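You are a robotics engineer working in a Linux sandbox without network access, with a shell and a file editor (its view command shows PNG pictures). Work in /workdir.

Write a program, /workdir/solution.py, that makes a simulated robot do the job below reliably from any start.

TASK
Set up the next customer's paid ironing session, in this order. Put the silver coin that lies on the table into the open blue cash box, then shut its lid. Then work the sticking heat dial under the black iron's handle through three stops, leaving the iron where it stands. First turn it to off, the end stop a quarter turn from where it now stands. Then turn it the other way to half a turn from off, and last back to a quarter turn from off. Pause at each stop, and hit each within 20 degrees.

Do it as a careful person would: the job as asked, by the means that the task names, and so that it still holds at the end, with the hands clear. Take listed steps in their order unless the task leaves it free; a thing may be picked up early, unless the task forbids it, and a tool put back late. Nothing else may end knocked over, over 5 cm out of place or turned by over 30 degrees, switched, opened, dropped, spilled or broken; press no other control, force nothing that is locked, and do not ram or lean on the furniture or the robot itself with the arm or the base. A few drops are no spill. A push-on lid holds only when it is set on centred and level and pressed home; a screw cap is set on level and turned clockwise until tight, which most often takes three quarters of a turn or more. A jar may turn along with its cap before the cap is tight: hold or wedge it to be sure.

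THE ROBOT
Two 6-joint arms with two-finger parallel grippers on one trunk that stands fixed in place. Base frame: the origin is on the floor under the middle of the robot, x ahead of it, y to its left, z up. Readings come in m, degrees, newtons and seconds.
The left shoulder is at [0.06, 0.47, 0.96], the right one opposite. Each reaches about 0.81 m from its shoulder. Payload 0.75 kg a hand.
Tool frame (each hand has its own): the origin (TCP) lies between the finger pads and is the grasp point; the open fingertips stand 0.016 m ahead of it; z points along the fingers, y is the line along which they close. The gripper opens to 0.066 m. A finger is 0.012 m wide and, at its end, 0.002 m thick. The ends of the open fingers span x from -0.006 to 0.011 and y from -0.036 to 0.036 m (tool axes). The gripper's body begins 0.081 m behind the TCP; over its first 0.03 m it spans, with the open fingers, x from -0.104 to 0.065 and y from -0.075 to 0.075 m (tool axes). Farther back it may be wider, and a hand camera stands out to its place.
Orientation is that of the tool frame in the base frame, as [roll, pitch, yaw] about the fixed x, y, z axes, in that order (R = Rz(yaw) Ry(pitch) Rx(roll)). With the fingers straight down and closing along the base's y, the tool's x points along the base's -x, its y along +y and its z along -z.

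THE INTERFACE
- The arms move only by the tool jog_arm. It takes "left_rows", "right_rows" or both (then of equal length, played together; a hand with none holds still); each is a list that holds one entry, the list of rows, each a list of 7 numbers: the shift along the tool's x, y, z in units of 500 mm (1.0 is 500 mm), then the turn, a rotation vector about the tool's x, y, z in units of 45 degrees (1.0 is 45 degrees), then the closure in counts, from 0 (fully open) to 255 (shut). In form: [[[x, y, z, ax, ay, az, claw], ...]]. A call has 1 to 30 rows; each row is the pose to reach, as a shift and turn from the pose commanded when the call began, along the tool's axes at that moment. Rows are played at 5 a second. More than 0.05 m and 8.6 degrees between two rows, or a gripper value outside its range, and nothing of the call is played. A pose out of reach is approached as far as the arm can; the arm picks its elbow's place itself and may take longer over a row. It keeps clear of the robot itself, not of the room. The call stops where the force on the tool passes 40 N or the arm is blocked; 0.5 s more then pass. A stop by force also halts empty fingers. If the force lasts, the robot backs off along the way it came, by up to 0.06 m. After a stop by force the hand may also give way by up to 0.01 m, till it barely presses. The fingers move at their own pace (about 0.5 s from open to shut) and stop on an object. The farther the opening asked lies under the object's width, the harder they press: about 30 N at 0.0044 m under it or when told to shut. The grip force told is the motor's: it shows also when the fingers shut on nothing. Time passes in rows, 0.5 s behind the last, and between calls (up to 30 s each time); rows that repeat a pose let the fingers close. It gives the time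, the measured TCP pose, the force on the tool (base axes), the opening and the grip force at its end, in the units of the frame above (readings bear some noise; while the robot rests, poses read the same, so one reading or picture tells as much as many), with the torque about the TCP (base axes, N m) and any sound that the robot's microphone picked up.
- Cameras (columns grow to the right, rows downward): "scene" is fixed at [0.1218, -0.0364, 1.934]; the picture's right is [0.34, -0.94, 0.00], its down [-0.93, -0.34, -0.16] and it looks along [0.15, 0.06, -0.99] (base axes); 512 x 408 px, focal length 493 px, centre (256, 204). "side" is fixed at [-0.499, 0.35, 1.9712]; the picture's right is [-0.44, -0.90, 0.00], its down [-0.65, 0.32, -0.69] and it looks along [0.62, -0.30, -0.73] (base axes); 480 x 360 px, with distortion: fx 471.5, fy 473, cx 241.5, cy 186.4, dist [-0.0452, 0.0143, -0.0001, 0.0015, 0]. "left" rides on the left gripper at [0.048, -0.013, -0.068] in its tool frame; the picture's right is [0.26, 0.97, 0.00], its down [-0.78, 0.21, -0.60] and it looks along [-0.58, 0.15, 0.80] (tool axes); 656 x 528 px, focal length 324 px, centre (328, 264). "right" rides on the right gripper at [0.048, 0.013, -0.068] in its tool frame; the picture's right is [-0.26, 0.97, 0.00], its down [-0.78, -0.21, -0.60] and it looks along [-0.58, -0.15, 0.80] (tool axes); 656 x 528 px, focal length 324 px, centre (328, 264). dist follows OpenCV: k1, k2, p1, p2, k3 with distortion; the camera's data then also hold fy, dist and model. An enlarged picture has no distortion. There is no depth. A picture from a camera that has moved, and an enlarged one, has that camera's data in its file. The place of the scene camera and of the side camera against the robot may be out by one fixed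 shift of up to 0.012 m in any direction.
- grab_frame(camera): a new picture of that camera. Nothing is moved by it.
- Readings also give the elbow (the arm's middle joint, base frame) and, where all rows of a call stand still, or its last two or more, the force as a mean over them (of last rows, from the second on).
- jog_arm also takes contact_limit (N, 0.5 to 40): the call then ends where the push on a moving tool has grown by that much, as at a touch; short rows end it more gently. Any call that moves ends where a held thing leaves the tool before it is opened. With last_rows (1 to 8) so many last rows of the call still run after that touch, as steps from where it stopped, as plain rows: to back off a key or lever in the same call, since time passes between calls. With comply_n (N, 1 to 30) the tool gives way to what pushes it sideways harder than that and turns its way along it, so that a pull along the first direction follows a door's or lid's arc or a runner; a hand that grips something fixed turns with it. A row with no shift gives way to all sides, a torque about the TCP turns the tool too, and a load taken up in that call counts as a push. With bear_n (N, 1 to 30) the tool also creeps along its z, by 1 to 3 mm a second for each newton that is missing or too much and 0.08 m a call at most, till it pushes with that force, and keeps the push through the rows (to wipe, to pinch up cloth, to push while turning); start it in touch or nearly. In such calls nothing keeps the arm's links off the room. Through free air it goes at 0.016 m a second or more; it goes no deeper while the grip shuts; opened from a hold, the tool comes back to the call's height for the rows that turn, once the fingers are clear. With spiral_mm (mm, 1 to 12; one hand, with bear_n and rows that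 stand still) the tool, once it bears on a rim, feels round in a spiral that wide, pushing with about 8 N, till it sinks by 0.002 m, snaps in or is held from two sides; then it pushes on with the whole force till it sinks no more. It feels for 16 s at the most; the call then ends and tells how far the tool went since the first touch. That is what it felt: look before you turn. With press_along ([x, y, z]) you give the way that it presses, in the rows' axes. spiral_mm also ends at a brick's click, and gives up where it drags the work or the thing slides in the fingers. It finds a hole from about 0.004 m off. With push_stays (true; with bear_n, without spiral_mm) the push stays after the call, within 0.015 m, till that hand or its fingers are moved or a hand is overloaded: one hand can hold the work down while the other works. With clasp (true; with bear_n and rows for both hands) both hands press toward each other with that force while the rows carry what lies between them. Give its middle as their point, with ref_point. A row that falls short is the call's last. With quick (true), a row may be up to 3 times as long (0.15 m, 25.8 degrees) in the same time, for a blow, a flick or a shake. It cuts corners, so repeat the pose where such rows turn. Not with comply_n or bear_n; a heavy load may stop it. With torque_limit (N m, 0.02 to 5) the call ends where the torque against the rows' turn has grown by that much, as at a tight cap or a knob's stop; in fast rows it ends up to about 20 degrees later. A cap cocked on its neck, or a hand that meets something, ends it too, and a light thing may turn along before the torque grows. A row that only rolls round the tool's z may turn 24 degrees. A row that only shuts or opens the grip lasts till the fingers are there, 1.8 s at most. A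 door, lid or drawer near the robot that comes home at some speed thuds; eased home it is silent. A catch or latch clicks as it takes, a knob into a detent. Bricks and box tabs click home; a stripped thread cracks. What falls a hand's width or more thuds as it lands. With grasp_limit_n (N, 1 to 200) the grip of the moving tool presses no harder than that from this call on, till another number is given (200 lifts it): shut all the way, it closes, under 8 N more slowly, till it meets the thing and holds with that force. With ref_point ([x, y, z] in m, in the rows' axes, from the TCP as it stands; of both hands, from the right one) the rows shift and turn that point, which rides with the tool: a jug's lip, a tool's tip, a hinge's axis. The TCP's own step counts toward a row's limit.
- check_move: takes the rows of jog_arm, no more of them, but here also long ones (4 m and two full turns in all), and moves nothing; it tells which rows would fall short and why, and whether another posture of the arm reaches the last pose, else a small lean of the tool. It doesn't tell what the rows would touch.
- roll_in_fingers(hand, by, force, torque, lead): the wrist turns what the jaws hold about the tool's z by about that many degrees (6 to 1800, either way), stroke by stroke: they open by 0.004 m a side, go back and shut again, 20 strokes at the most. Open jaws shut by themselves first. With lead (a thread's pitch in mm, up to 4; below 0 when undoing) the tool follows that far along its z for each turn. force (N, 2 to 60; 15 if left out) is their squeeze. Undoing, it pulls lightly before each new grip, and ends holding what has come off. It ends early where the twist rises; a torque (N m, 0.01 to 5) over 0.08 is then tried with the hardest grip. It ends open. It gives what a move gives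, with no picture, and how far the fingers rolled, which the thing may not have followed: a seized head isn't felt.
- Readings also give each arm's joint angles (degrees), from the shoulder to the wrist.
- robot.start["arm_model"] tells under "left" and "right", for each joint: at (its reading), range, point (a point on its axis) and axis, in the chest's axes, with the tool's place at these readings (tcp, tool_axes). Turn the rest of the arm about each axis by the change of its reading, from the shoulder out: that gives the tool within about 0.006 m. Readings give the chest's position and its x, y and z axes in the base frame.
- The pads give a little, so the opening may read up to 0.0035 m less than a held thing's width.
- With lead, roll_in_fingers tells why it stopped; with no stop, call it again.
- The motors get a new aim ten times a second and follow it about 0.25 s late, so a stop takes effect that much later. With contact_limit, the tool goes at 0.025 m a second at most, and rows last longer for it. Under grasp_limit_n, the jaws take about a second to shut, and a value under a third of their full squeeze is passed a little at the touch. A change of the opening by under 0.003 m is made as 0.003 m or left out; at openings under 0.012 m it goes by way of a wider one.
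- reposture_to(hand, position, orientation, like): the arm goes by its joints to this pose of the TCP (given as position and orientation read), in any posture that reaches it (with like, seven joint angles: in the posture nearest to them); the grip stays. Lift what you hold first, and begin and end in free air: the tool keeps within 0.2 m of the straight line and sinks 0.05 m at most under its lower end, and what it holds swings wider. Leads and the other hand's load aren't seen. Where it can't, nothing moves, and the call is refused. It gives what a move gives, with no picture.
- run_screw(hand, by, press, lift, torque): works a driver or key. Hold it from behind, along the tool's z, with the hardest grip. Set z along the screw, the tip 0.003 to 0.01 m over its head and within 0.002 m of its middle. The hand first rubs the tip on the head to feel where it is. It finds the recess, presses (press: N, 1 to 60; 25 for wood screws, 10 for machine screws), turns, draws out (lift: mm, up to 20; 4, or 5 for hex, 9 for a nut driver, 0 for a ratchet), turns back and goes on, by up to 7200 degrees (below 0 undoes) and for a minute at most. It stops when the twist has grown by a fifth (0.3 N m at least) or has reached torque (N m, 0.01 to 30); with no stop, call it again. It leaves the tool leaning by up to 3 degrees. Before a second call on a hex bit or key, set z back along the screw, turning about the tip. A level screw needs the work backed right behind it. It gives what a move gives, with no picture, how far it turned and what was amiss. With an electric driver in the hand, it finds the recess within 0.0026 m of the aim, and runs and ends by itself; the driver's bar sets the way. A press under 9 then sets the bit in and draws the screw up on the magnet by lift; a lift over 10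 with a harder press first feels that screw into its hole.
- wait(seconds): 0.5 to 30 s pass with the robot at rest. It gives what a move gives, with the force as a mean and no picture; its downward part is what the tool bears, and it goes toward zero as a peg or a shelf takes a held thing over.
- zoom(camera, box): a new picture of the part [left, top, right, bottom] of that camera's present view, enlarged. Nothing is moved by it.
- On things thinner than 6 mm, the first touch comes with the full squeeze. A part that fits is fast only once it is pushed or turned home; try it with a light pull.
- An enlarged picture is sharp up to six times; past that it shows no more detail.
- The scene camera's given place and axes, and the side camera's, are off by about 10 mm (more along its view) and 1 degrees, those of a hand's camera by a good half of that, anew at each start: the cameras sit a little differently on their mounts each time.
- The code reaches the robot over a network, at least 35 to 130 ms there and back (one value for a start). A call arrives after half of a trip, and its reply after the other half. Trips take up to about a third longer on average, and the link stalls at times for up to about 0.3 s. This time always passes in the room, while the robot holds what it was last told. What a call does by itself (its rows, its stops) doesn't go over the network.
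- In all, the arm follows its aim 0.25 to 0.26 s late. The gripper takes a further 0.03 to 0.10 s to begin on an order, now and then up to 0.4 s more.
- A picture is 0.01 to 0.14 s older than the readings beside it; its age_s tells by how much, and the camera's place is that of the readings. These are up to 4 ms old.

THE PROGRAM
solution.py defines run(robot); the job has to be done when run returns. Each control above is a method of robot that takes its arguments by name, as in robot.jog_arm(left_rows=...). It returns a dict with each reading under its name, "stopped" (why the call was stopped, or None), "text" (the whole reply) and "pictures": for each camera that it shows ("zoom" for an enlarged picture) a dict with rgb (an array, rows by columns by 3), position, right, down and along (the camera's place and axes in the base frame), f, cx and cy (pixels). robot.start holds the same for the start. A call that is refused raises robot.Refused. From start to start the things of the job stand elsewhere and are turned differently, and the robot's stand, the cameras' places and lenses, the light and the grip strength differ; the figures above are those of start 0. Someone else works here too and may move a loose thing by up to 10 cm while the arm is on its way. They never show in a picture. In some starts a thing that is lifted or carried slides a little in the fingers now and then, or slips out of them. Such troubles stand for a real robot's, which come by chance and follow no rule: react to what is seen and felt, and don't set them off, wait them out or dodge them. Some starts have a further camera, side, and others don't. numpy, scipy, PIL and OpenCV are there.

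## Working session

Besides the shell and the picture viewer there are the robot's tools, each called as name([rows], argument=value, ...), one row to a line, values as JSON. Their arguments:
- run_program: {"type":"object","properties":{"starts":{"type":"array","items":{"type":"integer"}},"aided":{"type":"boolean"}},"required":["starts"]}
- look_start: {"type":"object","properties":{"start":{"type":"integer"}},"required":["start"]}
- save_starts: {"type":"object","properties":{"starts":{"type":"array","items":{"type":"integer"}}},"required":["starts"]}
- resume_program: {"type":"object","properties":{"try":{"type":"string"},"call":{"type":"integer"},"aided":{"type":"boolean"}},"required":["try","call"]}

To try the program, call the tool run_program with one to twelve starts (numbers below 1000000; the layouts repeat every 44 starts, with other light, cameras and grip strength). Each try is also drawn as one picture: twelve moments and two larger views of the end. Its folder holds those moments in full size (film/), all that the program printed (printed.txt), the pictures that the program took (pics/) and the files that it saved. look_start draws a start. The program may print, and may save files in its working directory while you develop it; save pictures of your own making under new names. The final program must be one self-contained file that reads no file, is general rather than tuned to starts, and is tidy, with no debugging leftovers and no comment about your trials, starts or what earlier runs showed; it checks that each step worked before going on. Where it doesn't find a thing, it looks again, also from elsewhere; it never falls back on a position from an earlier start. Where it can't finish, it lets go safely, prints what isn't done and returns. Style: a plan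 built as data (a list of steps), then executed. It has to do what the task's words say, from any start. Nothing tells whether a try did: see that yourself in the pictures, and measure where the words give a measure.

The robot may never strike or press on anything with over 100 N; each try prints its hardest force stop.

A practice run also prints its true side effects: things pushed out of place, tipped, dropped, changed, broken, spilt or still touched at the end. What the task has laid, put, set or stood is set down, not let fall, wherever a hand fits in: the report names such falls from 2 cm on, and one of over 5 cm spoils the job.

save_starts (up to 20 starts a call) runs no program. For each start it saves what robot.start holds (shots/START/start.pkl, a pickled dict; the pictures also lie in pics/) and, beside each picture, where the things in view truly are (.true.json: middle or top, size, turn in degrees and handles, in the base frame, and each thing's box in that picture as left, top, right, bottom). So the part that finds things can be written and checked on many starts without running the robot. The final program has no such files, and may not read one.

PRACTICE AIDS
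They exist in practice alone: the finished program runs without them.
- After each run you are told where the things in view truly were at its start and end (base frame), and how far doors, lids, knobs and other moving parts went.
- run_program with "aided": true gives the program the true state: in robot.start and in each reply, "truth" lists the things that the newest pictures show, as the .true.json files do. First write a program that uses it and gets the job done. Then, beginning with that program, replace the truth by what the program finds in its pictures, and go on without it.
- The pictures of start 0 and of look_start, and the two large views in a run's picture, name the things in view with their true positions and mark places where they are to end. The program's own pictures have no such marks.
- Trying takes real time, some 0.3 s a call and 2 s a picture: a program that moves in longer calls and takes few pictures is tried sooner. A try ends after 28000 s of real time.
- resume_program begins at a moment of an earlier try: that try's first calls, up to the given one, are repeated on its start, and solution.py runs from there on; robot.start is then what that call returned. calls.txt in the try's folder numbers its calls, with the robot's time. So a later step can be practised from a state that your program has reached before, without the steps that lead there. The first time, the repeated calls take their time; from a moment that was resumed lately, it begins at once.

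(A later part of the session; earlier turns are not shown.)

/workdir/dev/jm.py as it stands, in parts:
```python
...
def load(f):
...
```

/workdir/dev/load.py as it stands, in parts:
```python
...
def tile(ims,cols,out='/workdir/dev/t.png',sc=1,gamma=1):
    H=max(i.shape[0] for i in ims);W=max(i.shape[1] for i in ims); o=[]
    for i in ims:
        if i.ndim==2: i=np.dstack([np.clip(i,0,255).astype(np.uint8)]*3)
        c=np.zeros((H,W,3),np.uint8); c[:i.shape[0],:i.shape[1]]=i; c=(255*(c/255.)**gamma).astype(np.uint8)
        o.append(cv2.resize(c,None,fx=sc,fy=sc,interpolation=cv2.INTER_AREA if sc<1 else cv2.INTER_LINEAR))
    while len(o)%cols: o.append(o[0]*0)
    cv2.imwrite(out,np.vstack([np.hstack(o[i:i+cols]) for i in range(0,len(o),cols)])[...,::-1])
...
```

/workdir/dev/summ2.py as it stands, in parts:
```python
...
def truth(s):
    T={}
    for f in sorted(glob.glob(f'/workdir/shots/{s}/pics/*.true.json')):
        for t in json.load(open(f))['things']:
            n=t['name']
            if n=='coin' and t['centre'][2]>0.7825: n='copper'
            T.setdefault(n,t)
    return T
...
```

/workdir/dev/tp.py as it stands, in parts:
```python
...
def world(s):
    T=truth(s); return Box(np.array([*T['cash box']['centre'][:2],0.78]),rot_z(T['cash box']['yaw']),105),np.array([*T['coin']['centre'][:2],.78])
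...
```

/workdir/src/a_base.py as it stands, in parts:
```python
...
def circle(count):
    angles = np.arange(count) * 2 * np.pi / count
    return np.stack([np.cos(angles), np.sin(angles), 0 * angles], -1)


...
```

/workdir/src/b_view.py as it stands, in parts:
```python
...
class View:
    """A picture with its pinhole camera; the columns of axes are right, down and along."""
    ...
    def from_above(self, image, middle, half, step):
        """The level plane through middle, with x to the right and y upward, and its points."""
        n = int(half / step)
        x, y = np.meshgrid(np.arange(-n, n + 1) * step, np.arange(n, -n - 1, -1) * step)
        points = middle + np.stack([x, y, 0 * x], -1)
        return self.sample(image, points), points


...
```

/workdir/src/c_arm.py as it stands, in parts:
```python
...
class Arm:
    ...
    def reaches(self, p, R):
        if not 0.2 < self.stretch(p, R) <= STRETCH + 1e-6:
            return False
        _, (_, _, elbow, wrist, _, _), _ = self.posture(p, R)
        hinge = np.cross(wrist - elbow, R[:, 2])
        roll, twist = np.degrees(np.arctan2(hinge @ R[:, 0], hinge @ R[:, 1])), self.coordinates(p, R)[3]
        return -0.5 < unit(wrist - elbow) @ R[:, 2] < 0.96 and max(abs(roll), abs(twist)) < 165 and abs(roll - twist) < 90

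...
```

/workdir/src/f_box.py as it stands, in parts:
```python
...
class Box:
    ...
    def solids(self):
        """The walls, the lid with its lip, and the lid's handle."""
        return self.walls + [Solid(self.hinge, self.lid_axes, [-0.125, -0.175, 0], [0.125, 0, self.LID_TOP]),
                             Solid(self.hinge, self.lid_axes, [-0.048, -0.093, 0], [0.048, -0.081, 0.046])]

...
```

```bash
cd /workdir && cat src/d_dial.py src/e_coin.py src/f_box.py src/g_iron.py
```

```text
# ---------------------------------------------------------------- reading the dial

# The dial's frame has its origin in the middle of its top and x through SILK; all words read along y.
DIAL_Z = 0.836
DIAL_WORDS = {"SILK": (15.9, 0, 5.0), "COTTON": (-15.9, 0, 2.8),  # middle and letter height, mm
              "OFF": (0, 16.0, 4.0), "WOOL": (0, -15.9, 2.48)}
GLYPHS = {"O": (0.06, 1.01, 1.13), "F": (0.1, 0.73, 0.89), "S": (0.04, 0.87, 0.97), "I": (0.1, 0.21, 0.4),
          "L": (0.1, 0.75, 0.89), "K": (0.1, 0.94, 1.05), "W": (0, 1.37, 1.37), "C": (0.06, 0.95, 1.05),
          "T": (0.02, 0.86, 0.89), "N": (0.1, 0.85, 1.05)}  # bearing, width and advance, in letter heights
LETTER_PX = 40


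def word_bitmap(word, softness):
    """A word in sans-serif capitals, blurred by softness (mm), and the size of its pixels (mm)."""
    h = LETTER_PX
    bitmap, x = np.zeros((2 * h, int(sum(GLYPHS[c][2] for c in word) * h) + h), np.float32), 0.5
    for letter in word:
        lead, width, advance = GLYPHS[letter]
        sheet = cv2.putText(np.zeros((200, 200), np.uint8), letter, (20, 150), cv2.FONT_HERSHEY_SIMPLEX, 4, 255, 17)
        u, v, du, dv = cv2.boundingRect(sheet)
        left, width = round((x + lead) * h), round(width * h)
        bitmap[h // 2:h // 2 + h, left:left + width] = cv2.resize(
            sheet[v:v + dv, u:u + du], (width, h), interpolation=cv2.INTER_AREA) / 255
        x += advance
    pixel = DIAL_WORDS[word][2] / h
    return blur(bitmap, softness / pixel), pixel


def word_samples(word, softness):
    """Points of the dial's top around a word, and the ink there with zero mean and unit norm."""
    bitmap, pixel = word_bitmap(word, softness)
    stride = max(1, round(max(softness, 0.25) / pixel))
    v, u = (k.ravel() for k in np.mgrid[0:bitmap.shape[0]:stride, 0:bitmap.shape[1]:stride])
    x, y, _ = DIAL_WORDS[word]
    points = np.stack([x + (v + 0.5 - bitmap.shape[0] / 2) * pixel, y + (u + 0.5 - bitmap.shape[1] / 2) * pixel, 0 * v], -1)
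    return points / 1000, unit(bitmap[v, u] - bitmap[v, u].mean())


def dial_template(step):
    n = int(24 / step)
    x, y = np.meshgrid(np.arange(-n, n + 1) * step, np.arange(n, -n - 1, -1) * step)
    template = 0
    for word, (wx, wy, _) in DIAL_WORDS.items():
        bitmap, pixel = word_bitmap(word, step)
        template = template + sample(bitmap, np.stack([y - wy, x - wx], -1) / pixel + np.array(bitmap.shape[::-1]) / 2)
    return template - blur(template, 5)


def white_ink(view, radius):
    """How much each pixel stands out as a bright stroke thinner than twice the radius (pixels)."""
    grey = blur(view.rgb.min(2), 0.7)
    ground = cv2.morphologyEx(grey, cv2.MORPH_OPEN, disc(radius))
    return np.tanh((grey - ground) / (0.6 * ground + 15))


def find_dial(view, guess, radius):
    """The pose of the dial's top from the words printed on it, or None."""
    per_mm = view.scale(guess) / 1000
    ink, template = white_ink(view, per_mm), dial_template(0.5)
    n, candidates = len(template) // 2, []
    for depth in (0.92, 1, 1.08):
        middle = view.position + (guess - view.position) * depth
        plan, points = view.from_above(blur(ink, 0.4 * per_mm), middle, radius + 0.025, 0.0005)
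        for yaw in range(0, 360, 5):
            turned = cv2.warpAffine(template, cv2.getRotationMatrix2D((n, n), yaw, 1), template.shape)
            _, peak, _, (u, v) = cv2.minMaxLoc(cv2.matchTemplate(plan, turned, cv2.TM_CCORR))
            candidates.append((peak, yaw, points[v + n, u + n]))
    levels = [(softness, blur(ink, 0.8 * softness * per_mm), [word_samples(w, softness) for w in DIAL_WORDS])
              for softness in (0.6, 0.3, 0.15)]
    tried, best = [], (1.0, None)
    for _, yaw, middle in sorted(candidates, key=lambda c: -c[0]):
        sight = unit(middle - view.position)
        if any(abs(wrap(yaw - a)) < 15 and np.linalg.norm(np.cross(sight, middle - m)) < 0.004 for a, m in tried):
            continue
        tried.append((yaw, middle))
        across = unit(np.cross(sight, UP))
        basis = np.array([across * 0.0005, np.cross(sight, across) * 0.0005, sight * 0.004])

        def pose(x):
            return middle + x[:3] @ basis, rot([x[4] * 0.03, x[5] * 0.03, 0]) @ rot_z(yaw + 2 * x[3])

        def cost(x):
            (p, R), total = pose(x), 0.005 * (x[4] ** 2 + x[5] ** 2)
            for points, pattern in words:
                seen = view.sample(image, p + points @ R.T)
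                seen -= seen.mean()
                total -= (max(seen @ pattern, 0) / (np.linalg.norm(seen) + 0.01 * np.sqrt(len(seen)))) ** 2
            return total

        x = np.zeros(6)
        for softness, image, words in levels:
            x = polish(cost, x, 2 * softness).x
        best = max(best, (-cost(x), pose(x)), key=lambda b: b[0])
        if best[0] > 1.5 or len(tried) == 4:
            break
    view.quality = best[0]
    return best[1]


def find_index_mark(view, dial, expected):
    """Bearing from the dial to the white mark on the iron's deck, within 20 degrees of expected, or None."""
    p, R = dial
    level = rot(np.cross(UP, R[:, 2]))
    ink = white_ink(view, 0.002 * view.scale(p))
    angles = expected + np.arange(-20, 20.1, 0.5)
    strips = np.array([[[r, side, -0.0087] for r in np.linspace(0.030, 0.034, 5)] for side in (0, -0.0025, 0.0025)])
    seen = np.array([view.sample(ink, p + strips @ (level @ rot_z(a)).T).mean(1) for a in angles])
    contrast = blur((seen[:, 0] - seen[:, 1:].max(1))[None], 2)[0]
    view.mark = contrast.max()
    return angles[contrast.argmax()] if contrast.max() > 0.3 else None




# ---------------------------------------------------------------- finding the coin

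COIN_RADIUS, COIN_RING, COIN_Z = 0.012, 0.00875, TABLE_Z + 0.002


def silver_discs(view, middle, half, scales=(1.0,)):
    """Coin-sized grey discs that are lighter than their ground all round: [(contrast, middle)], best first."""
    step = max(half / 250, 0.0005)
    smooth = blur(view.rgb, max(0.5 * step * view.scale(middle), 0.3)) + 8
    plan, points = view.from_above(smooth, middle, half + 0.02, step)
    light, tint = np.log(plan.min(2) + 1), np.log((plan.max(2) + 1) / (plan.min(2) + 1))
    visible, found = view.shows(points), []
    for scale in scales:
        radius = COIN_RADIUS * scale / step
        gap = max(0.0012, 0.9 / view.scale(middle)) / step

        def shifted(way, distance):
            return cv2.warpAffine(light, np.c_[np.eye(2), way[:2] * distance], light.shape[::-1])

        steps = np.sort([shifted(way, radius - gap) - shifted(way, radius + gap) for way in circle(20)], 0)
        face = disc(0.7 * radius).astype(np.float32)
        grey = cv2.filter2D(tint, -1, face / face.sum()) < 0.5
        whole = cv2.erode(visible.astype(np.uint8), disc(radius + gap), borderValue=0) > 0
        contrast = np.tanh(steps[1:10]).mean(0) * (grey & whole)
        for v, u in np.argwhere((contrast > 0.05) & (contrast == cv2.dilate(contrast, disc(radius)))):
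            found.append((contrast[v, u], view.position + (points[v, u] - view.position) / scale))
    return sorted(found, key=lambda disc: -disc[0])


def fit_coin(view, middle):
    """The middle and normal of the coin's face from the ring printed on it, or None."""
    grey = np.log(view.rgb.mean(2) + 5.0)
    sigma = max(0.0001 * view.scale(middle), 0.8)
    dark, ways = blur(grey, 2.2 * sigma) - blur(grey, sigma), circle(90)
    sight = unit(middle - view.position)
    across = unit(np.cross(sight, view.axes[:, 1]))
    basis = np.array([across * 0.001, np.cross(sight, across) * 0.001, sight * 0.005])

    def pose(x):
        return middle + x[:3] @ basis, rot([x[3] * 0.05, x[4] * 0.05, 0])

    def ring(x, radii=COIN_RING):
        p, R = pose(x)
        return p + (ways @ R.T) * radii

    def misfit(x):
        p, R = pose(x)
        flat = View(view.picture, (view.position - p) @ R, R.T @ view.axes).on_plane(pixels, 0)
        return (np.linalg.norm(flat, axis=1) - COIN_RING) / 0.00003

    x = np.zeros(5)
    for reach in (0.0013, 0.0005, 0.0002):
        radii = COIN_RING + np.linspace(-reach, reach, 81)
        seen = view.project(ring(x, radii[:, None, None]))
        depth = sample(dark, seen)
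        pixels, clear = seen[depth.argmax(0), np.arange(len(ways))], depth.max(0) > 0.01
        x = least_squares(lambda x: np.r_[misfit(x) * clear, x[3:]], x, loss="cauchy", f_scale=reach / 0.0002).x
    share = np.mean(clear & (np.abs(misfit(x)) < 2))
    p, R = pose(x)
    view.share = share
    return (p, R[:, 2]) if share > 0.7 else None


# ---------------------------------------------------------------- finding the cash box

class Box:
    """The cash box: p is the middle of its foot, y of R points to the hinge, lid is the lid's angle."""
    HALF, HEIGHT, FLOOR = np.array([0.1235, 0.082]), 0.053, 0.004
    HINGE, LID_OPEN = np.array([0, 0.087, 0.0525]), 105
    LID_LENGTH, LID_DEPTH, LID_TOP = 0.171, 0.0215, 0.03  # the lid's wall is LID_DEPTH high, its top bulges to LID_TOP

    def __init__(self, p, R, lid):
        self.p, self.R, self.lid = p, R, lid
        self.hinge, self.lid_axes = p + R @ self.HINGE, R @ rot([-np.radians(lid), 0, 0])
        self.body = Solid(p, R, [*-self.HALF, 0], [*self.HALF, self.HEIGHT])
        self.cover = Solid(self.hinge, self.lid_axes, [-self.HALF[0], -self.LID_LENGTH, 0],
                           [self.HALF[0], self.HALF[1] - self.HINGE[1], self.LID_DEPTH])

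    @property
    def walls(self):
        (x, y), z = self.HALF + 0.002, self.HEIGHT
        spans = [((-x, -y), (x, 0.01 - y)), ((-x, y - 0.01), (x, y)), ((-x, -y), (0.01 - x, y)), ((x - 0.01, -y), (x, y))]
        return [Solid(self.p, self.R, [*low, 0], [*high, z]) for low, high in spans]

    @property
    def solids(self):
        """The walls, the lid with its lip, and the lid's handle."""
        return self.walls + [Solid(self.hinge, self.lid_axes, [-0.125, -0.175, 0], [0.125, 0, self.LID_TOP]),
                             Solid(self.hinge, self.lid_axes, [-0.048, -0.093, 0], [0.048, -0.081, 0.046])]

    def marks(self, eye):
        """The edges of the floor that show through the opening, or the handle and hinges of a shut lid."""
        x, y = np.eye(3)[:2]
        if self.lid == 0:
            runs = [((0, 0, 0.094), x, 7), ((-0.06, 0.088, 0.053), x, 3), ((0.06, 0.088, 0.053), x, 3)]
        else:
            runs = [run for s in (-1, 1) for run in (((0, s * 0.074, 0.005), x, 17), ((s * 0.115, 0, 0.005), y, 11))]
        edges = np.vstack([edge_run(self.p + self.R @ middle, self.R @ way, count) for middle, way, count in runs])
        rays = (eye - edges[:, :3]) @ self.R
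        at_rim = (edges[:, :3] - self.p) @ self.R + rays * (self.HEIGHT - self.FLOOR) / rays[:, 2:]
        return edges[(np.abs(at_rim[:, :2]) < self.HALF - 0.004).all(1) | (self.lid == 0)]

    def edges(self, view):
        """The points and directions of the edges that a view would show."""
        eye = view.position
        rim, lid = self.body.edges(eye, 1), self.cover.edges(eye, -1)
        lower = np.vstack([rim[(self.body.local(rim[:, :3])[:, 2] > 0) & (self.lid > 0)], self.marks(eye)])
        edges = np.vstack([lower[~self.cover.hides(lower[:, :3], eye)], lid[~self.body.hides(lid[:, :3], eye)]])
        return np.hsplit(edges[view.sample(view.free, edges[:, :3]) > 0.99], 2)


def edge_tensor(rgb, sigma):
    """How strongly the colours change along x, across both and along y."""
    slopes = gradient(np.log(rgb + 15.0), sigma)
    gx, gy = slopes[..., 0], slopes[..., 1]
    return np.stack([(gx * gx).mean(2), (gx * gy).mean(2), (gy * gy).mean(2)], -1)


def edge_strength(tensor, normals):
    """From 0 to 1, how clearly an edge runs square to each normal."""
    nx, ny = normals[..., 0], normals[..., 1]
    across = tensor[..., 0] * nx * nx + 2 * tensor[..., 1] * nx * ny + tensor[..., 2] * ny * ny
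    along = tensor[..., 0] + tensor[..., 2] - across
    return np.tanh(np.sqrt(np.maximum(across - 6 * along, 0)) / 0.2)


def blue_paint(view):
    """From 0 to 1, whether a pixel may be the box's paint, glare included."""
    r, g, b = np.moveaxis(blur(view.rgb, 1) + 3, -1, 0)
    return np.clip(np.maximum((np.log(b * b / (r * g)) / 2 - 0.2) / 0.2, (b - 200) / 30 * (b >= r)), 0, 1)


def rim_candidates(view, blue, middle, half, yaws):
    """Places and turns at which most of a blue rectangle of the rim's size shows, best first."""
    step, found = 0.003, []
    middle = np.r_[middle[:2], TABLE_Z + Box.HEIGHT]
    plan, points = view.from_above(blur(view.rgb, max(0.4 * step * view.scale(middle), 0.3)), middle, half + 0.15, step)
    known = cv2.erode(view.sample(view.free, points), disc(2))
    layers = np.dstack([edge_tensor(plan, 0.8), 1 - view.sample(blue, points)]) * known[..., None]
    (a, b), n = np.round(Box.HALF / step).astype(int), len(plan) // 2
    for yaw in yaws:
        turned = cv2.warpAffine(layers, cv2.getRotationMatrix2D((n, n), -yaw, 1), known.shape)
        c, s = np.cos(np.radians(yaw)), np.sin(np.radians(yaw))
        long = cv2.blur(cv2.dilate(edge_strength(turned, np.array([s, c])), np.ones((3, 1))), (2 * a - 4, 1))
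        short = cv2.blur(cv2.dilate(edge_strength(turned, np.array([c, -s])), np.ones((1, 3))), (1, 2 * b - 4))
        common = np.roll(short, a, 1) + np.roll(short, -a, 1) - 3 * cv2.blur(turned[..., 3], (2 * a - 4, 2 * b - 4))
        for side in (-b, b):
            score = common + 1.5 * np.roll(long, side, 0) + 0.3 * np.roll(long, -side, 0)
            for v, u in np.argwhere((score > 0.8) & (score == cv2.dilate(score, np.ones((7, 7))))):
                found.append((score[v, u], middle + rot_z(yaw) @ [u - n, n - v, 0] * step, yaw))
    kept = []
    for _, p, yaw in sorted(found, key=lambda c: -c[0]):
        if len(kept) < 8 and all(np.linalg.norm(p - q) > 0.012 or abs(wrap(2 * (yaw - a))) > 14 for q, a in kept):
            kept.append((p, yaw))
    return kept


def fit_box(view, start, tensor, blue, lean=(0, 0, 0)):
    """Fit a box to the edges of a picture, letting the camera be a little out. Returns (support, box)."""
    sight, slack = start.p + UP * Box.HEIGHT - view.position, np.array([0.03, 0.03, 0.01])

    def moved(x):
        swing = rot(x[:3] * view.doubt)
        return view.position + swing @ (start.p + x[3:6] * slack - view.position), swing @ rot_z(5 * x[6]) @ start.R

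    x = np.r_[lean, np.cross(sight, lean) * view.doubt / slack, 0]
    box = Box(*moved(x), start.lid)
    for reach in (0.016, 0.012, 0.008, 0.005, 0.003, 0.002):
        points, directions = box.edges(view)
        if len(points) < 20:
            return 0, box
        local, pixels, normals = (points - box.p) @ box.R, view.project(points), edge_normals(view, points, directions)
        span, steps = np.maximum(reach * view.scale(points), 1.5), np.linspace(-1, 1, 33)
        near = pixels[:, None] + (span[:, None] * steps)[..., None] * normals[:, None]
        strength = edge_strength(sample(tensor, near) / 9, normals[:, None]) * (1 - 0.5 * steps ** 2)
        targets, weights = near[np.arange(len(near)), strength.argmax(1)], np.tanh(6 * strength.max(1))

        def misfit(x):
            p, R = moved(x)
            gaps = ((view.project(p + local @ R.T) - targets) * normals).sum(1) / np.maximum(0.25 * span, 0.7)
            return np.r_[np.sign(gaps) * np.sqrt(np.log1p(gaps ** 2)) * weights, x]

        x = least_squares(misfit, x, max_nfev=8).x
        box = Box(*moved(x), box.lid)
    return box_support(view, box, tensor, blue) - x @ x / 2, box


def box_support(view, box, tensor, blue):
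    """Edge points of a box that the picture bears out, less those it does not and less ground that is not blue."""
    points, directions = box.edges(view)
    pixels, normals, metre = view.project(points), edge_normals(view, points, directions), view.scale(points)
    near = pixels[:, None] + np.outer(np.maximum(0.0015 * metre, 0.7), np.linspace(-1, 1, 5))[..., None] * normals[:, None]
    crowd = np.exp(-(np.linalg.norm(pixels[:, None] - pixels, axis=-1) / (0.007 * metre)) ** 2).sum(1)
    faces = np.array([solid.middle + solid.R @ (solid.half * (i, j, 0)) for solid in (box.body, box.cover)
                      for i in np.linspace(-0.85, 0.85, 7) for j in np.linspace(-0.8, 0.8, 5)])
    return (((edge_strength(sample(tensor, near), normals[:, None]).max(1) - 0.3) / crowd).sum()
            - view.sample((1 - blue) * view.free, faces).sum())


def find_box(view, middle, half, known=None):
    """The cash box as it stands before the camera, or None. A known box narrows down its turn and its lid."""
    tensor = edge_tensor(view.rgb, max(0.0008 * view.scale(middle), 0.8)) * view.free[..., None]
    blue, guesses = blue_paint(view), [known] if known else []
    yaws = bearing(known.R[:, 0]) + np.arange(-30, 31, 3) if known else np.arange(0, 180, 3)
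    for rim, yaw in rim_candidates(view, blue, middle, half, yaws):
        for turn, lid in [(0, known.lid)] if known else [(0, Box.LID_OPEN), (180, Box.LID_OPEN), (0, 0), (180, 0)]:
            p = rim if lid else view.on_plane(view.project(rim), rim[2] + Box.LID_DEPTH / 2)
            guesses.append(Box(np.r_[p[:2], TABLE_Z], rot_z(yaw + turn), lid))
    fits = sorted(((*fit_box(view, guess, tensor, blue), guess) for guess in guesses), key=lambda fit: -fit[0])
    fits += [(*fit_box(view, guess, tensor, blue, lean), guess) for *_, guess in fits[:2] for lean in 1.2 * circle(4)]
    view.fits = sorted(fits, key=lambda fit: -fit[0])
    support, box, _ = max(fits, key=lambda fit: fit[0], default=(0, None, None))
    return box if support > 20 else None


# ---------------------------------------------------------------- finding the iron

class Iron:
    """The iron: p is the middle of its dial's top, heading the way that its nose points."""
    HANDLE_Z, LABEL_AHEAD = 0.888, 0.055

    def __init__(self, p, heading):
        self.p, self.heading, self.R = p, heading, rot_z(heading)
        self.solids = [Solid(p, self.R, [-0.107, -0.056, -0.056], [0.137, 0.056, -0.006]),
                       Solid(p, self.R, [-0.107, -0.016, 0.026], [0.08, 0.016, 0.052]),
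                       Solid(p, self.R, [-0.107, -0.045, -0.01], [-0.075, 0.045, 0.052]),
                       Solid(p, self.R, [0.04, -0.02, -0.01], [0.085, 0.02, 0.052])]


def patch(x0, x1, y0, y1, z=0):
    x, y = np.meshgrid(np.linspace(x0, x1, 6), np.linspace(y0, y1, 3))
    return np.stack([x.ravel(), y.ravel(), np.full(x.size, z)], -1) / 1000


IRON_PATCHES = np.array([  # mm from the label's middle: label, its dark border, handle, cord sleeve, chrome sides
    *(patch(x, x + 16, y, y + 2) for x in (-18, 2) for y in (-6, 4)),
    patch(-20, 20, 11, 13), patch(-20, 20, -13, -11), patch(26, 30, -6, 6), patch(-33, -27, -7, 7),
    patch(-125, -35, -9, 9), patch(-125, -121, -45, -25, -12),
    *(patch(-110, 20, y, y + 16, -80) for y in (-50, 34))])


def find_irons(view, middle, half):
    """Where a white label sits on the end of a black handle: [(score, iron)], best first."""
    step, found = 0.002, []
    middle = np.r_[middle[:2], Iron.HANDLE_Z]
    pixels = step * view.scale(middle)
    smooth = blur(view.rgb, max(0.4 * pixels, 0.3)) + 20
    white, tint = np.sqrt(smooth.min(2) / 275), np.log(smooth.max(2) / smooth.min(2))
    busy = np.minimum(blur(np.abs(white - blur(white, 2 * pixels)), 3 * pixels), 0.08)
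    layers = np.dstack([white, np.clip(tint - 0.2, 0, 0.3), busy, np.ones_like(white)]) * view.free[..., None]
    plan, points = view.from_above(layers, middle, half, step)
    lumps = blur(cv2.morphologyEx(plan[..., 0], cv2.MORPH_TOPHAT, disc(7)) * (plan[..., 0] > 0.6), 2.5)
    peaks = np.argwhere((lumps > 0.08) & (lumps == cv2.dilate(lumps, disc(5))))
    shifts = np.array([(x, y, 0) for x in np.arange(-14, 15, 2) for y in np.arange(-4, 5, 2)]) / 1000
    headings = np.arange(0, 360, 4)
    spots = np.einsum("hij,spkj->hspki", np.array([rot_z(h) for h in headings]), shifts[:, None, None] + IRON_PATCHES)
    for v, u in sorted(peaks, key=lambda peak: -lumps[tuple(peak)])[:12]:
        white, tint, busy, shown = np.moveaxis(view.sample(layers, points[v, u] + spots).mean(-2), -1, 0)
        label, border = white[..., :4], white[..., 4:8] + 1 - shown[..., 4:8]
        score = (label.min(-1) + label.mean(-1) - border.max(-1) - border.mean(-1) + white[..., 9] - white[..., 8]
                 - 2 * tint[..., 8] + shown[..., 8] + 5 * busy[..., 10:].max(-1) - 1)
        h, s = np.unravel_index(score.argmax(), score.shape)
        dial = points[v, u] + rot_z(headings[h]) @ (shifts[s] - [Iron.LABEL_AHEAD, 0, 0])
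        found.append((score[h, s], Iron(np.r_[dial[:2], DIAL_Z], headings[h])))
    return sorted(found, key=lambda iron: -iron[0])
```

```bash
cd /workdir && cat dev/mk.sh dev/load.py dev/summ2.py dev/tp.py; echo ------; cat dev/e9.py; echo ------; cat dev/e11.py; echo -----; cat dev/e13.py; ls dev runs
```

```text
#!/bin/bash
cd /workdir; cat "$@" > solution.py
import sys,glob,pickle,time,json
src=''.join(open(f).read() for f in sorted(glob.glob('/workdir/src/[a-y]_*.py')))
exec(compile(src,'src','exec'))
np.set_printoptions(precision=4,suppress=True,linewidth=170)
def tile(ims,cols,out='/workdir/dev/t.png',sc=1,gamma=1):
    H=max(i.shape[0] for i in ims);W=max(i.shape[1] for i in ims); o=[]
    for i in ims:
        if i.ndim==2: i=np.dstack([np.clip(i,0,255).astype(np.uint8)]*3)
        c=np.zeros((H,W,3),np.uint8); c[:i.shape[0],:i.shape[1]]=i; c=(255*(c/255.)**gamma).astype(np.uint8)
        o.append(cv2.resize(c,None,fx=sc,fy=sc,interpolation=cv2.INTER_AREA if sc<1 else cv2.INTER_LINEAR))
    while len(o)%cols: o.append(o[0]*0)
    cv2.imwrite(out,np.vstack([np.hstack(o[i:i+cols]) for i in range(0,len(o),cols)])[...,::-1])
def lab(im,t):
    if im.ndim==2: im=np.dstack([np.clip(im,0,255).astype(np.uint8)]*3)
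    im=np.ascontiguousarray(im).copy(); cv2.putText(im,str(t),(4,20),0,0.6,(255,255,0),2); return im
import json,pickle,glob,numpy as np
def truth(s):
    T={}
    for f in sorted(glob.glob(f'/workdir/shots/{s}/pics/*.true.json')):
        for t in json.load(open(f))['things']:
            n=t['name']
            if n=='coin' and t['centre'][2]>0.7825: n='copper'
            T.setdefault(n,t)
    return T
if __name__=='__main__':
  for s in range(44):
    T=truth(s)
    c=T.get('coin');b=T.get('cash box');l=T.get('cash box lid');di=T.get("iron's heat dial");i=T.get('iron')
    d=pickle.load(open(f'shots/{s}/start.pkl','rb'))
    print(s,'coin',c and c['centre'][:2],'box',b and (b['centre'][:2],b['yaw']),'lid',l and (l['centre'][:2],l['now']),'iron',i and (i['centre'][:2],i['yaw']), 'L',np.round(d['left_position'],2),'R',np.round(d['right_position'],2))
  print(json.dumps(truth(1)))
from tb import *
r=FR(); r.start=pickle.load(open('/workdir/shots/1/start.pkl','rb')); arms=[Arm(r,'left'),Arm(r,'right')]
def world(s):
    T=truth(s); return Box(np.array([*T['cash box']['centre'][:2],0.78]),rot_z(T['cash box']['yaw']),105),np.array([*T['coin']['centre'][:2],.78])
if __name__=='__main__':
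  for s in [int(k) for k in sys.argv[1:]] or range(44):
    box,C=world(s); t=time.time(); o=''
    for a in arms:
        c,st=pinch_stance(a,[(0,C)],box.solids); o+=' %s pick %s'%(a.name[0].upper(),'%.0f(%d,%d)'%(c,wrap(st[1]-a.facing(C)),st[2]) if st else '-')
        c,st=pinch_stance(a,box_spots(box),box.solids); o+=' put %s'%('%.0f(%d,%d)'%(c,wrap(st[1]-a.facing(st[0])),st[2]) if st else '-')
        c,st=lid_stance(a,box); o+=' lid %s'%('%.0f(%.2f,%.2f,%d)'%(c,st[0],st[1],np.degrees(np.arccos(-st[2][2,2]))) if st else '-')
    print(s,o,'%.1fs'%(time.time()-t))
------
np.set_printoptions(precision=4,suppress=True,linewidth=160)
def things(o):
    T={}
    for t in o['truth']: T.setdefault(t['name'],t)
    return T
CASES=[dict(spin=0,a=30,r=0.022),dict(spin=0,a=40,r=0.022),dict(spin=90,a=30),dict(spin=90,a=45),dict(spin=90,a=55),dict(spin=90,a=45,tilt=50),dict(spin=90,a=60,tilt=55)]
def run(robot):
    T=things(robot.start); D=np.array(T["iron's heat dial"]['centre'])+[0,0,.004]
    a=Arm(robot,'right')
    a.move([D[0]-0.17,D[1],1.02],tool_axes(0,0)); a.move(D+[-0.13,0,0.13])
    def now(): t=things(a.reply).get("iron's heat dial",{}); return t.get('now'),t.get('centre')[:2]
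    def look(D):
        v=a.look_at(D,0.05); d=find_dial(v,D,0.025); print('q%.1f'%v.quality,end=' '); return d
    D,Rd=look(D); h=min((wrap(bearing(Rd[:,0])+s) for s in (90,-90)),key=lambda x:abs(x-20))
    H=rot_z(h); a.claw=255; spin=0
    for c in CASES:
        R=rot(np.cross(UP,Rd[:,2]))@tool_axes(h,c.get('tilt',42),c['spin']); N=5
        TIP=np.array([0.008,0,0.016]) if c['spin']==0 else np.array([0.003,-0.0015,0.016])
        def tipto(P,**kw): a.move(P-R@TIP,R,**kw)
        if c['spin']!=spin: a.move(a.p+H@[-0.04,0,0.07]); tipto(D+H@[-0.08,0,0.09]); spin=c['spin']
        tipto(D+H@([-0.05,0,0.04] if spin==0 else [-0.06,-0.012,0.028]))
        D,Rd=look(D); tip=a.p+a.R@TIP
        D=tip+rot(np.cross(Rd[:,2],UP))@(D-tip)
        arc=lambda t,z=0:D+H@(rot_z(t)@[-c.get('r',0.0205),0,z]-[max(z,0)*0.7,0,0])
        az=rot_z(bearing(a.p-a.hand*a.R[:,2]-a.shoulder))
        def rep(tag):
            e=H.T@(a.p+a.R@TIP-D); print(' ',tag,'r %.0f th %.0f z %.1f'%(np.hypot(*e[:2])*1e3,np.degrees(np.arctan2(-e[1],-e[0])),e[2]*1e3),'F',(az.T@a.force).round(0),*now(),a.reply['stopped'] or '',end='')
        a0=c.get('a',30);a1=-a0
        tipto(arc(a0,0.015)); tipto(arc(a0,0.006),within=0.0015,step=0.008); print(c,end='')
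        P=lambda t,z=0:(arc(t,z)-R@TIP,R)
        a.follow([P(a0,0.003),P(a0),P(a0,-0.001),P(a0,-0.001)],push=np.outer([0,0,0.5,1],-UP*N)); rep('down')
        a.follow([P(t,-0.001) for t in list(np.linspace(a0,a1,9)[1:])+[a1]],push=-UP*N); rep('arc')
        a.follow([P(t,-0.001) for t in list(np.linspace(a1,a0,9)[1:])+[a0]],push=-UP*N); rep('back')
        here=a.p.copy(); a.follow([(here+UP*z+H@[-z*.7,0,0],R) for z in (0.001,0.004,0.008,0.016)]); print()
------


np.set_printoptions(precision=4,suppress=True,linewidth=160)
def things(o):
    T={}
    for t in o['truth']: T.setdefault(t['name'],t)
    return T
def run(robot):
    T=things(robot.start); B=np.array(T['cash box']['centre']); H=rot_z(T['cash box']['yaw']); P=np.array(T['cash box lid']['pivot'])
    print(T['cash box lid'])
    a=Arm(robot,'left'); a.claw=255
    def lidpt(ang,r,t,s=0): 
        c,n=np.cos(np.radians(ang)),np.sin(np.radians(ang))
        return P+H@[s,-r*c+t*n,r*n+t*c]
    def pose(pt):
        R=tool_axes(bearing(pt-a.shoulder),0); return pt-R@[0.003,0,0.016],R
    def st(tag):
        t=things(a.reply); print(tag,'lid',t.get('cash box lid',{}).get('now'),'box',t.get('cash box',{}).get('centre'),t.get('cash box',{}).get('yaw'),'F',a.force.round(0),a.reply['stopped'] or '',[l for l in a.reply['text'].split('\n') if 'sound' in l or 'hear' in l])
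    p0=lidpt(105,0.135,0.075)
    a.move(*pose(p0*[1,1,0]+[0,0,1.07]))
    a.move(*pose(p0)); st('behind')
    robot.grab_frame(camera='side')
    for ang in range(105,-1,-7):
        a.follow(line((a.p,a.R),pose(lidpt(ang,0.135,0.03)),0.005)); st(ang)
        if ang in (91,63,28): robot.grab_frame(camera='side')
    robot.grab_frame(camera='side')
    a.move(a.p+UP*0.1); st('end')
-----


import pickle
np.set_printoptions(precision=4,suppress=True,linewidth=160)
def coin(o):
    c=[t for t in o['truth'] if t['name']=='coin' and t['centre'][1]<0.05]
    return (c[0]['centre'],c[0].get('tilt')) if c else None
def run(robot):
    C=np.array(coin(robot.start)[0])
    name='left' if C[1]>-0.07 else 'right'
    a=Arm(robot,name)
    az=bearing(C-a.shoulder); n=UP; Z=C[2]
    a.move(C+UP*0.3-rot_z(az)@[0.08,0,0],tool_axes(az,10))
    for tilt,dx in ((0,0),(10,0),(20,0),(30,0),(40,0),(30,0.003),(30,-0.003)):
        TIP=np.array([np.interp(tilt,[0,12,40],[0.003,0.0055,0.008]),0,0.016]); LOW=np.array([0.008,0,0.016])
        def pose(z):
            R=rot(np.cross(UP,n))@tool_axes(az,tilt); R0=tool_axes(az,tilt)
            off=R0@TIP; off[2]=(R0@LOW)[2]
            return C+rot_z(az)@[dx,0,0]+UP*z-rot(np.cross(UP,n))@off,R
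        for z in (0.035,0.012):
            a.move(*pose(z),within=0.002,claw=115,step=0.02)
            v=a.look_at(C,0.035); c=silver_discs(v,C,0.03,(0.86,0.93,1,1.07,1.15)); f=fit_coin(v,c[0][1])
            if f is None: print('noring'); continue
            n=f[1]; tip=a.p+a.R@TIP; C=tip+rot(np.cross(n,UP))@(f[0]-tip)-UP*0.002
        a.move(*pose(0.006),within=0.0012,step=0.005)
        zs=[0.0045,0.003,0.0015,0,-0.001,-0.001,-0.001]
        a.follow([pose(z) for z in zs],push=np.outer([0,0,0,0.3,0.6,1,1],-UP*4))
        e=rot_z(az).T@(a.p-pose(0)[0]); print(tilt,dx,'down',(e*1e3).round(1),a.reply['stopped'] or '',end=' ')
        a.follow([pose(-0.001)]*2,push=-UP*4,claw=255); print('w',a.width,end=' ')
        p0=a.p.copy(); a.follow([(p0+UP*z,a.R) for z in (0.002,0.005,0.01,0.02,0.04,0.04)]); print('up w',a.width,a.reply['stopped'] or '',end=' ')
        r=robot.zoom(camera=name,box=[200,100,460,310]); print(coin(r),end=' ')
        a.move(p0+UP*0.008); a.follow([(p0+UP*z,a.R) for z in (0.006,0.004,0.002,0.001,0.001)]); a.follow([(a.p,a.R)]*2,claw=115)
        a.move(a.p+UP*0.02); print(coin(a.reply))
dev:
boxuse.pkl
calbox.py
calbox2.py
dialfit.py
dialref.py
e1.py
e10.py
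e11.py
e12.py
e13.py
e2.py
e3.py
e4.py
e5.py
e6.py
e7.py
e8.py
e9.py
fing.py
fits.pkl
fits2.pkl
fm.png
jm.py
lib0.py
lib1.py
load.py
m0.png
m1.png
m2.png
m3.png
mk.sh
mont.py
ortho.py
reg.py
s.py
show10.py
summ.py
summ2.py
t.png
t2.png
tb.py
ti.py
tile.py
tips.py
tips2.py
tp.py

runs:
002_start1
006_start1
007_start17
008_start17
008_start3
009_start17
010_start0
010_start10
010_start12
010_start2
010_start20
010_start26
010_start39
010_start40
010_start41
010_start43
010_start6
010_start8
011_start26
012_start26
012_start3
012_start9
013_start14
013_start26
014_start26
014_start9
015_start26
015_start39
015_start6
016_start39
017_start39
018_start26
018_start39
019_start39
020_start10
020_start39
021_start10
021_start39
022_start4
023_start14
023_start15
023_start27
023_start29
023_start37
023_start4
023_start41
023_start43
024_start4
024_start43
```

View /workdir/start0/pics/000_scene.png

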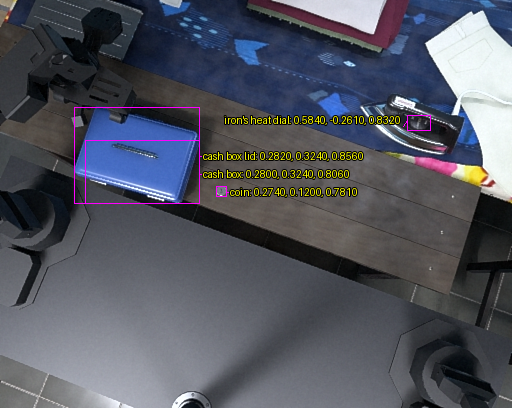

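```bash
cd /workdir && sed -i 's/abs(roll - twist) < 90/abs(roll + twist) < 90/' src/c_arm.py && cd dev && (python tp.py $(seq 0 21) > /tmp/a.txt & python tp.py $(seq 22 43) > /tmp/b.txt; wait; cat /tmp/a.txt /tmp/b.txt); cat tb.py; python - <<'E'
from summ2 import *
import os
os.chdir('/workdir')
print(json.dumps(truth(0)))
print(set(n for s in range(44) for n in truth(s)))
E
```

```text
0  L pick 10(10,0) put 13(10,0) lid 27(0.00,0.15,0) R pick 20(0,20) put - lid 87(-0.10,0.15,48) 4.2s
1  L pick - put 26(80,0) lid 19(0.00,0.15,0) R pick 92(-140,-40) put - lid 76(0.05,0.12,48) 6.5s
2  L pick 41(10,30) put 20(-30,0) lid 26(0.00,0.15,0) R pick 0(0,0) put 77(-20,20) lid - 6.5s
3  L pick 12(0,10) put 36(-140,0) lid 20(0.00,0.15,0) R pick 30(0,30) put - lid - 7.9s
4  L pick 1(0,0) put 17(-20,0) lid 25(0.00,0.15,0) R pick 0(0,0) put - lid - 4.3s
5  L pick 22(-10,10) put 11(0,0) lid 29(0.00,0.15,0) R pick 34(0,30) put - lid 120(-0.10,0.12,48) 4.3s
6  L pick 87(20,40) put 13(0,0) lid 28(0.00,0.15,7) R pick 0(0,0) put - lid - 4.6s
7  L pick 28(20,25) put 15(20,0) lid 26(0.00,0.15,0) R pick 0(0,0) put - lid 79(-0.10,0.15,48) 4.3s
8  L pick 25(-30,-10) put 21(50,0) lid 22(0.00,0.15,0) R pick 30(0,30) put - lid - 5.4s
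9  L pick 37(10,30) put 13(0,0) lid 28(0.00,0.15,0) R pick 10(0,10) put - lid 74(-0.10,0.15,32) 4.7s
10  L pick 55(40,20) put 23(-70,0) lid 19(0.00,0.15,0) R pick 9(0,5) put 110(20,35) lid - 6.4s
11  L pick 35(0,35) put 24(-70,0) lid 20(0.00,0.15,0) R pick 0(0,0) put - lid - 5.1s
12  L pick 27(-40,-10) put 34(140,0) lid 43(0.00,0.15,7) R pick 27(20,20) put - lid 144(0.10,0.12,48) 8.2s
13  L pick 37(0,35) put 29(-110,0) lid 130(-0.10,0.15,24) R pick 0(0,0) put 108(0,35) lid - 7.6s
14  L pick - put 32(-10,5) lid 135(-0.10,0.15,24) R pick 0(0,0) put 62(-20,5) lid 92(0.10,0.15,40) 8.4s
15  L pick 12(0,10) put 16(-30,0) lid 26(0.00,0.15,0) R pick 0(0,0) put - lid - 4.4s
16  L pick 31(0,0) put 12(0,0) lid 28(0.00,0.15,0) R pick 30(0,30) put - lid - 4.6s
17  L pick - put 29(100,0) lid 19(0.00,0.15,0) R pick 11(0,10) put - lid 87(0.10,0.12,48) 6.9s
18  L pick 24(10,10) put 32(-120,0) lid 126(-0.05,0.15,24) R pick 4(20,0) put 141(-10,40) lid 170(0.10,0.15,48) 7.9s
19  L pick 16(0,5) put 14(10,-5) lid 30(0.00,0.15,7) R pick 23(0,20) put - lid 117(-0.10,0.15,48) 4.6s
20  L pick 41(90,25) put 18(30,0) lid 24(0.00,0.15,0) R pick 24(-20,20) put - lid 74(-0.10,0.15,48) 5.0s
21  L pick 0(0,0) put 19(-30,0) lid 24(0.00,0.15,0) R pick 29(0,25) put - lid - 4.6s
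22  L pick 67(100,35) put 34(-140,0) lid 70(0.00,0.15,15) R pick 49(10,20) put - lid 77(0.10,0.15,40) 9.1s
23  L pick 3(0,0) put 14(-20,0) lid 26(0.00,0.15,0) R pick 20(0,15) put - lid - 4.2s
24  L pick 81(-80,-40) put 26(80,0) lid 21(0.00,0.15,0) R pick 78(20,40) put - lid 77(0.05,0.12,48) 6.8s
25  L pick 5(0,5) put 22(-60,0) lid 20(0.00,0.15,0) R pick 0(0,0) put - lid - 4.8s
26  L pick 69(-70,-30) put 14(10,0) lid 27(0.00,0.15,0) R pick 49(20,40) put - lid 69(-0.05,0.15,48) 5.0s
27  L pick 29(0,25) put 14(-10,0) lid 29(0.00,0.15,7) R pick 0(0,0) put - lid - 4.2s
28  L pick 30(0,25) put 17(-20,0) lid 25(0.00,0.15,0) R pick 10(0,10) put - lid - 4.3s
29  L pick 10(0,10) put 25(-80,0) lid 19(0.00,0.15,0) R pick 5(0,5) put - lid - 5.2s
30  L pick 34(0,30) put 27(-90,0) lid 28(-0.05,0.15,0) R pick 0(0,0) put - lid - 5.9s
31  L pick 6(30,0) put 29(-100,0) lid 79(-0.10,0.15,15) R pick 9(0,5) put - lid - 6.8s
32  L pick 2(0,0) put 36(-150,0) lid 29(0.00,0.15,0) R pick 33(0,30) put - lid - 8.2s
33  L pick 120(50,40) put 26(-80,0) lid 59(-0.10,0.15,7) R pick 20(30,10) put 109(10,35) lid - 7.2s
34  L pick - put 14(10,0) lid 28(0.00,0.15,0) R pick 0(0,0) put - lid 62(-0.05,0.15,40) 5.2s
35  L pick - put 33(-20,5) lid 55(-0.05,0.15,7) R pick 184(-150,-40) put - lid 132(0.10,0.15,48) 8.4s
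36  L pick 60(30,35) put 12(0,0) lid 29(0.00,0.15,0) R pick 0(0,0) put - lid 87(-0.10,0.15,48) 4.4s
37  L pick 70(20,40) put 12(0,-5) lid 26(0.00,0.15,7) R pick 0(0,0) put 97(10,35) lid 182(-0.10,0.15,48) 5.4s
38  L pick 0(0,0) put 35(-40,5) lid 36(0.00,0.15,7) R pick 2(0,0) put - lid - 8.1s
39  L pick 20(20,5) put 14(-10,0) lid 28(0.00,0.15,0) R pick 1(0,0) put 144(0,40) lid - 5.1s
40  L pick - put 33(130,0) lid - R pick 38(-90,-15) put 62(-10,5) lid 39(0.00,0.15,15) 9.2s
41  L pick 36(0,35) put 25(-80,0) lid 18(0.00,0.15,0) R pick 0(0,0) put - lid - 5.6s
42  L pick 33(0,30) put 19(-40,0) lid 23(0.00,0.15,0) R pick 0(0,0) put - lid - 4.7s
43  L pick 36(0,35) put 13(-10,0) lid 29(0.00,0.15,0) R pick 0(0,0) put 122(-20,40) lid - 5.3s
from load import *
from summ2 import truth
class FR: pass
def handview(d,name):
    r=FR(); r.start=d; a=Arm(r,name); return a.view(d['pictures'][name])
def draw(v,b,tag):
    im=v.rgb.copy(); im[v.free<.5]//=2; im[...,0][v.free<.5]+=60
    if b:
        for q in v.project(b.edges(v)[0]): cv2.circle(im,tuple(np.round(q-.5).astype(int)),2 if v.size[0]>600 else 1,(255,255,0),-1)
    return lab(im,tag)
def report(s,v,b,T,t):
    B=T['cash box']; f=getattr(v,'fits',[])
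    if b is None: print(s,'NONE',[round(x[0]) for x in f[:2]]); return False
    e=(b.p-[*B['centre'][:2],.78])*1e3; dy=wrap(bearing(b.R[:,0])-B['yaw'])
    if b.lid==0: dy=wrap(2*dy)/2
    other=[x[0] for x in f if np.linalg.norm(x[1].p-b.p)>0.015 or x[1].lid!=b.lid or abs(wrap(bearing(x[1].R[:,0])-bearing(b.R[:,0])))>8]
    ok=np.linalg.norm(e)<50 and abs(dy)<6 and abs(b.lid-T['cash box lid']['now'])<5
    print(s,'' if ok else 'BAD','%.0f/%.0f'%(f[0][0],max(other,default=0)),e.round(0),'%.1f'%dy,b.lid,'%.1fs'%t,end=' | '); return ok
if __name__=='__main__':
  cam=sys.argv[1]; ims=[]
  for s in [int(k) for k in sys.argv[2:]] or list(range(44))+[44,45,88,89,132]:
    d=pickle.load(open(f'/workdir/shots/{s}/start.pkl','rb')); T=truth(s)
    v=View(d['pictures']['scene']) if cam=='scene' else handview(d,cam)
    t=time.time(); b=find_box(v,np.array([0.4,0.15,0.8]),0.4)
    if not report(s,v,b,T,time.time()-t) or len(sys.argv)>2: ims.append(draw(v,b,s))
  if ims: tile(ims[:12],min(4,len(ims)),sc=0.75 if cam!='scene' else 0.9,gamma=.8)
{"coin": {"name": "coin", "centre": [0.274, 0.12, 0.781], "size": [0.024, 0.024, 0.002], "yaw": -59.0, "tilt": 0, "foot_top_z": [0.78, 0.782], "box": [182, 22, 204, 48]}, "cash box": {"name": "cash box", "centre": [0.28, 0.324, 0.806], "size": [0.25, 0.168, 0.053], "yaw": 95.0, "tilt": 0, "foot_top_z": [0.78, 0.833], "box": [436, 0, 480, 12]}, "cash box lid": {"name": "cash box lid", "centre": [0.282, 0.324, 0.856], "handles": [[0.366, 0.331, 0.84]], "moves": "turns", "axis": [0.08, -1.0, 0.0], "pivot": [0.194, 0.317, 0.834], "now": -0.0, "shut_open": [0.0, 105.0], "box": [244, 0, 518, 191]}, "iron's heat dial": {"name": "iron's heat dial", "centre": [0.584, -0.261, 0.832], "handles": [[0.584, -0.261, 0.833]], "moves": "turns", "axis": [0.0,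 0.0, 1.0], "pivot": [0.584, -0.261, 0.828], "now": 90.0, "shut_open": [0.0, 270.0]}}
{'cash box', 'iron', 'cash box lid', 'copper', 'coin', "iron's heat dial", 'iron rest'}
```

```bash
cd /workdir/dev && python - <<'E'
from tp import *
import os
for s in range(44):
    T=truth(s)
    if 'iron rest' in T or s<2: print(s,T.get('iron rest',{}).get('centre'),T.get('iron rest',{}).get('size'),T.get("iron's heat dial",{}).get('centre'))
ims=[]
for s in (1,22,24,26,35,40,33,17):
    d=pickle.load(open(f'/workdir/shots/{s}/start.pkl','rb')); v=View(d['pictures']['scene']); box,C=world(s)
    im,pts=v.from_above(v.rgb,np.array([0.35,0.1,0.78]),0.4,0.002)
    im=np.ascontiguousarray(im)
    def px(p): return (int((p[0]-0.35)/0.002+200),int(200-(p[1]-0.1)/0.002))
    cv2.circle(im,px(C),8,(255,0,0),1)
    for so,col in ((box.body,(255,255,0)),(box.solids[4],(0,255,0))):
        c=np.array([so.middle+so.R@(so.half*k) for k in product((-1,1),repeat=3)])
        cv2.polylines(im,[cv2.convexHull(np.array([px(q) for q in c]))],True,col,1)
    ims.append(lab(im,s)); print(s,C,box.p,((C-box.p)@box.R).round(3))
tile(ims,4,sc=0.8)
E
```

```text
0 None None [0.584, -0.261, 0.832]
1 None None [0.586, -0.211, 0.832]
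3 [0.56, 0.6, 0.793] [0.27, 0.136, 0.026] [0.564, -0.297, 0.832]
8 [0.56, 0.6, 0.793] [0.27, 0.136, 0.026] [0.6, -0.267, 0.832]
16 [0.61, 0.55, 0.793] [0.27, 0.136, 0.026] [0.598, -0.317, 0.832]
17 [0.56, 0.55, 0.793] [0.27, 0.136, 0.026] [0.54, -0.222, 0.832]
1 [0.46  0.048 0.78 ] [0.367 0.246 0.78 ] [-0.158  0.152  0.   ]
22 [0.3  0.04 0.78] [0.329 0.219 0.78 ] [0.168 0.067 0.   ]
24 [0.302 0.08  0.78 ] [0.38  0.258 0.78 ] [0.039 0.19  0.   ]
26 [0.292 0.035 0.78 ] [0.399 0.224 0.78 ] [-0.179  0.123  0.   ]
35 [0.474 0.088 0.78 ] [0.338 0.23  0.78 ] [0.102 0.168 0.   ]
40 [ 0.371 -0.195  0.78 ] [0.411 0.05  0.78 ] [0.11  0.223 0.   ]
33 [ 0.411 -0.096  0.78 ] [0.432 0.098 0.78 ] [ 0.158 -0.115  0.   ]
17 [ 0.456 -0.025  0.78 ] [0.358 0.284 0.78 ] [-0.087  0.312  0.   ]
```

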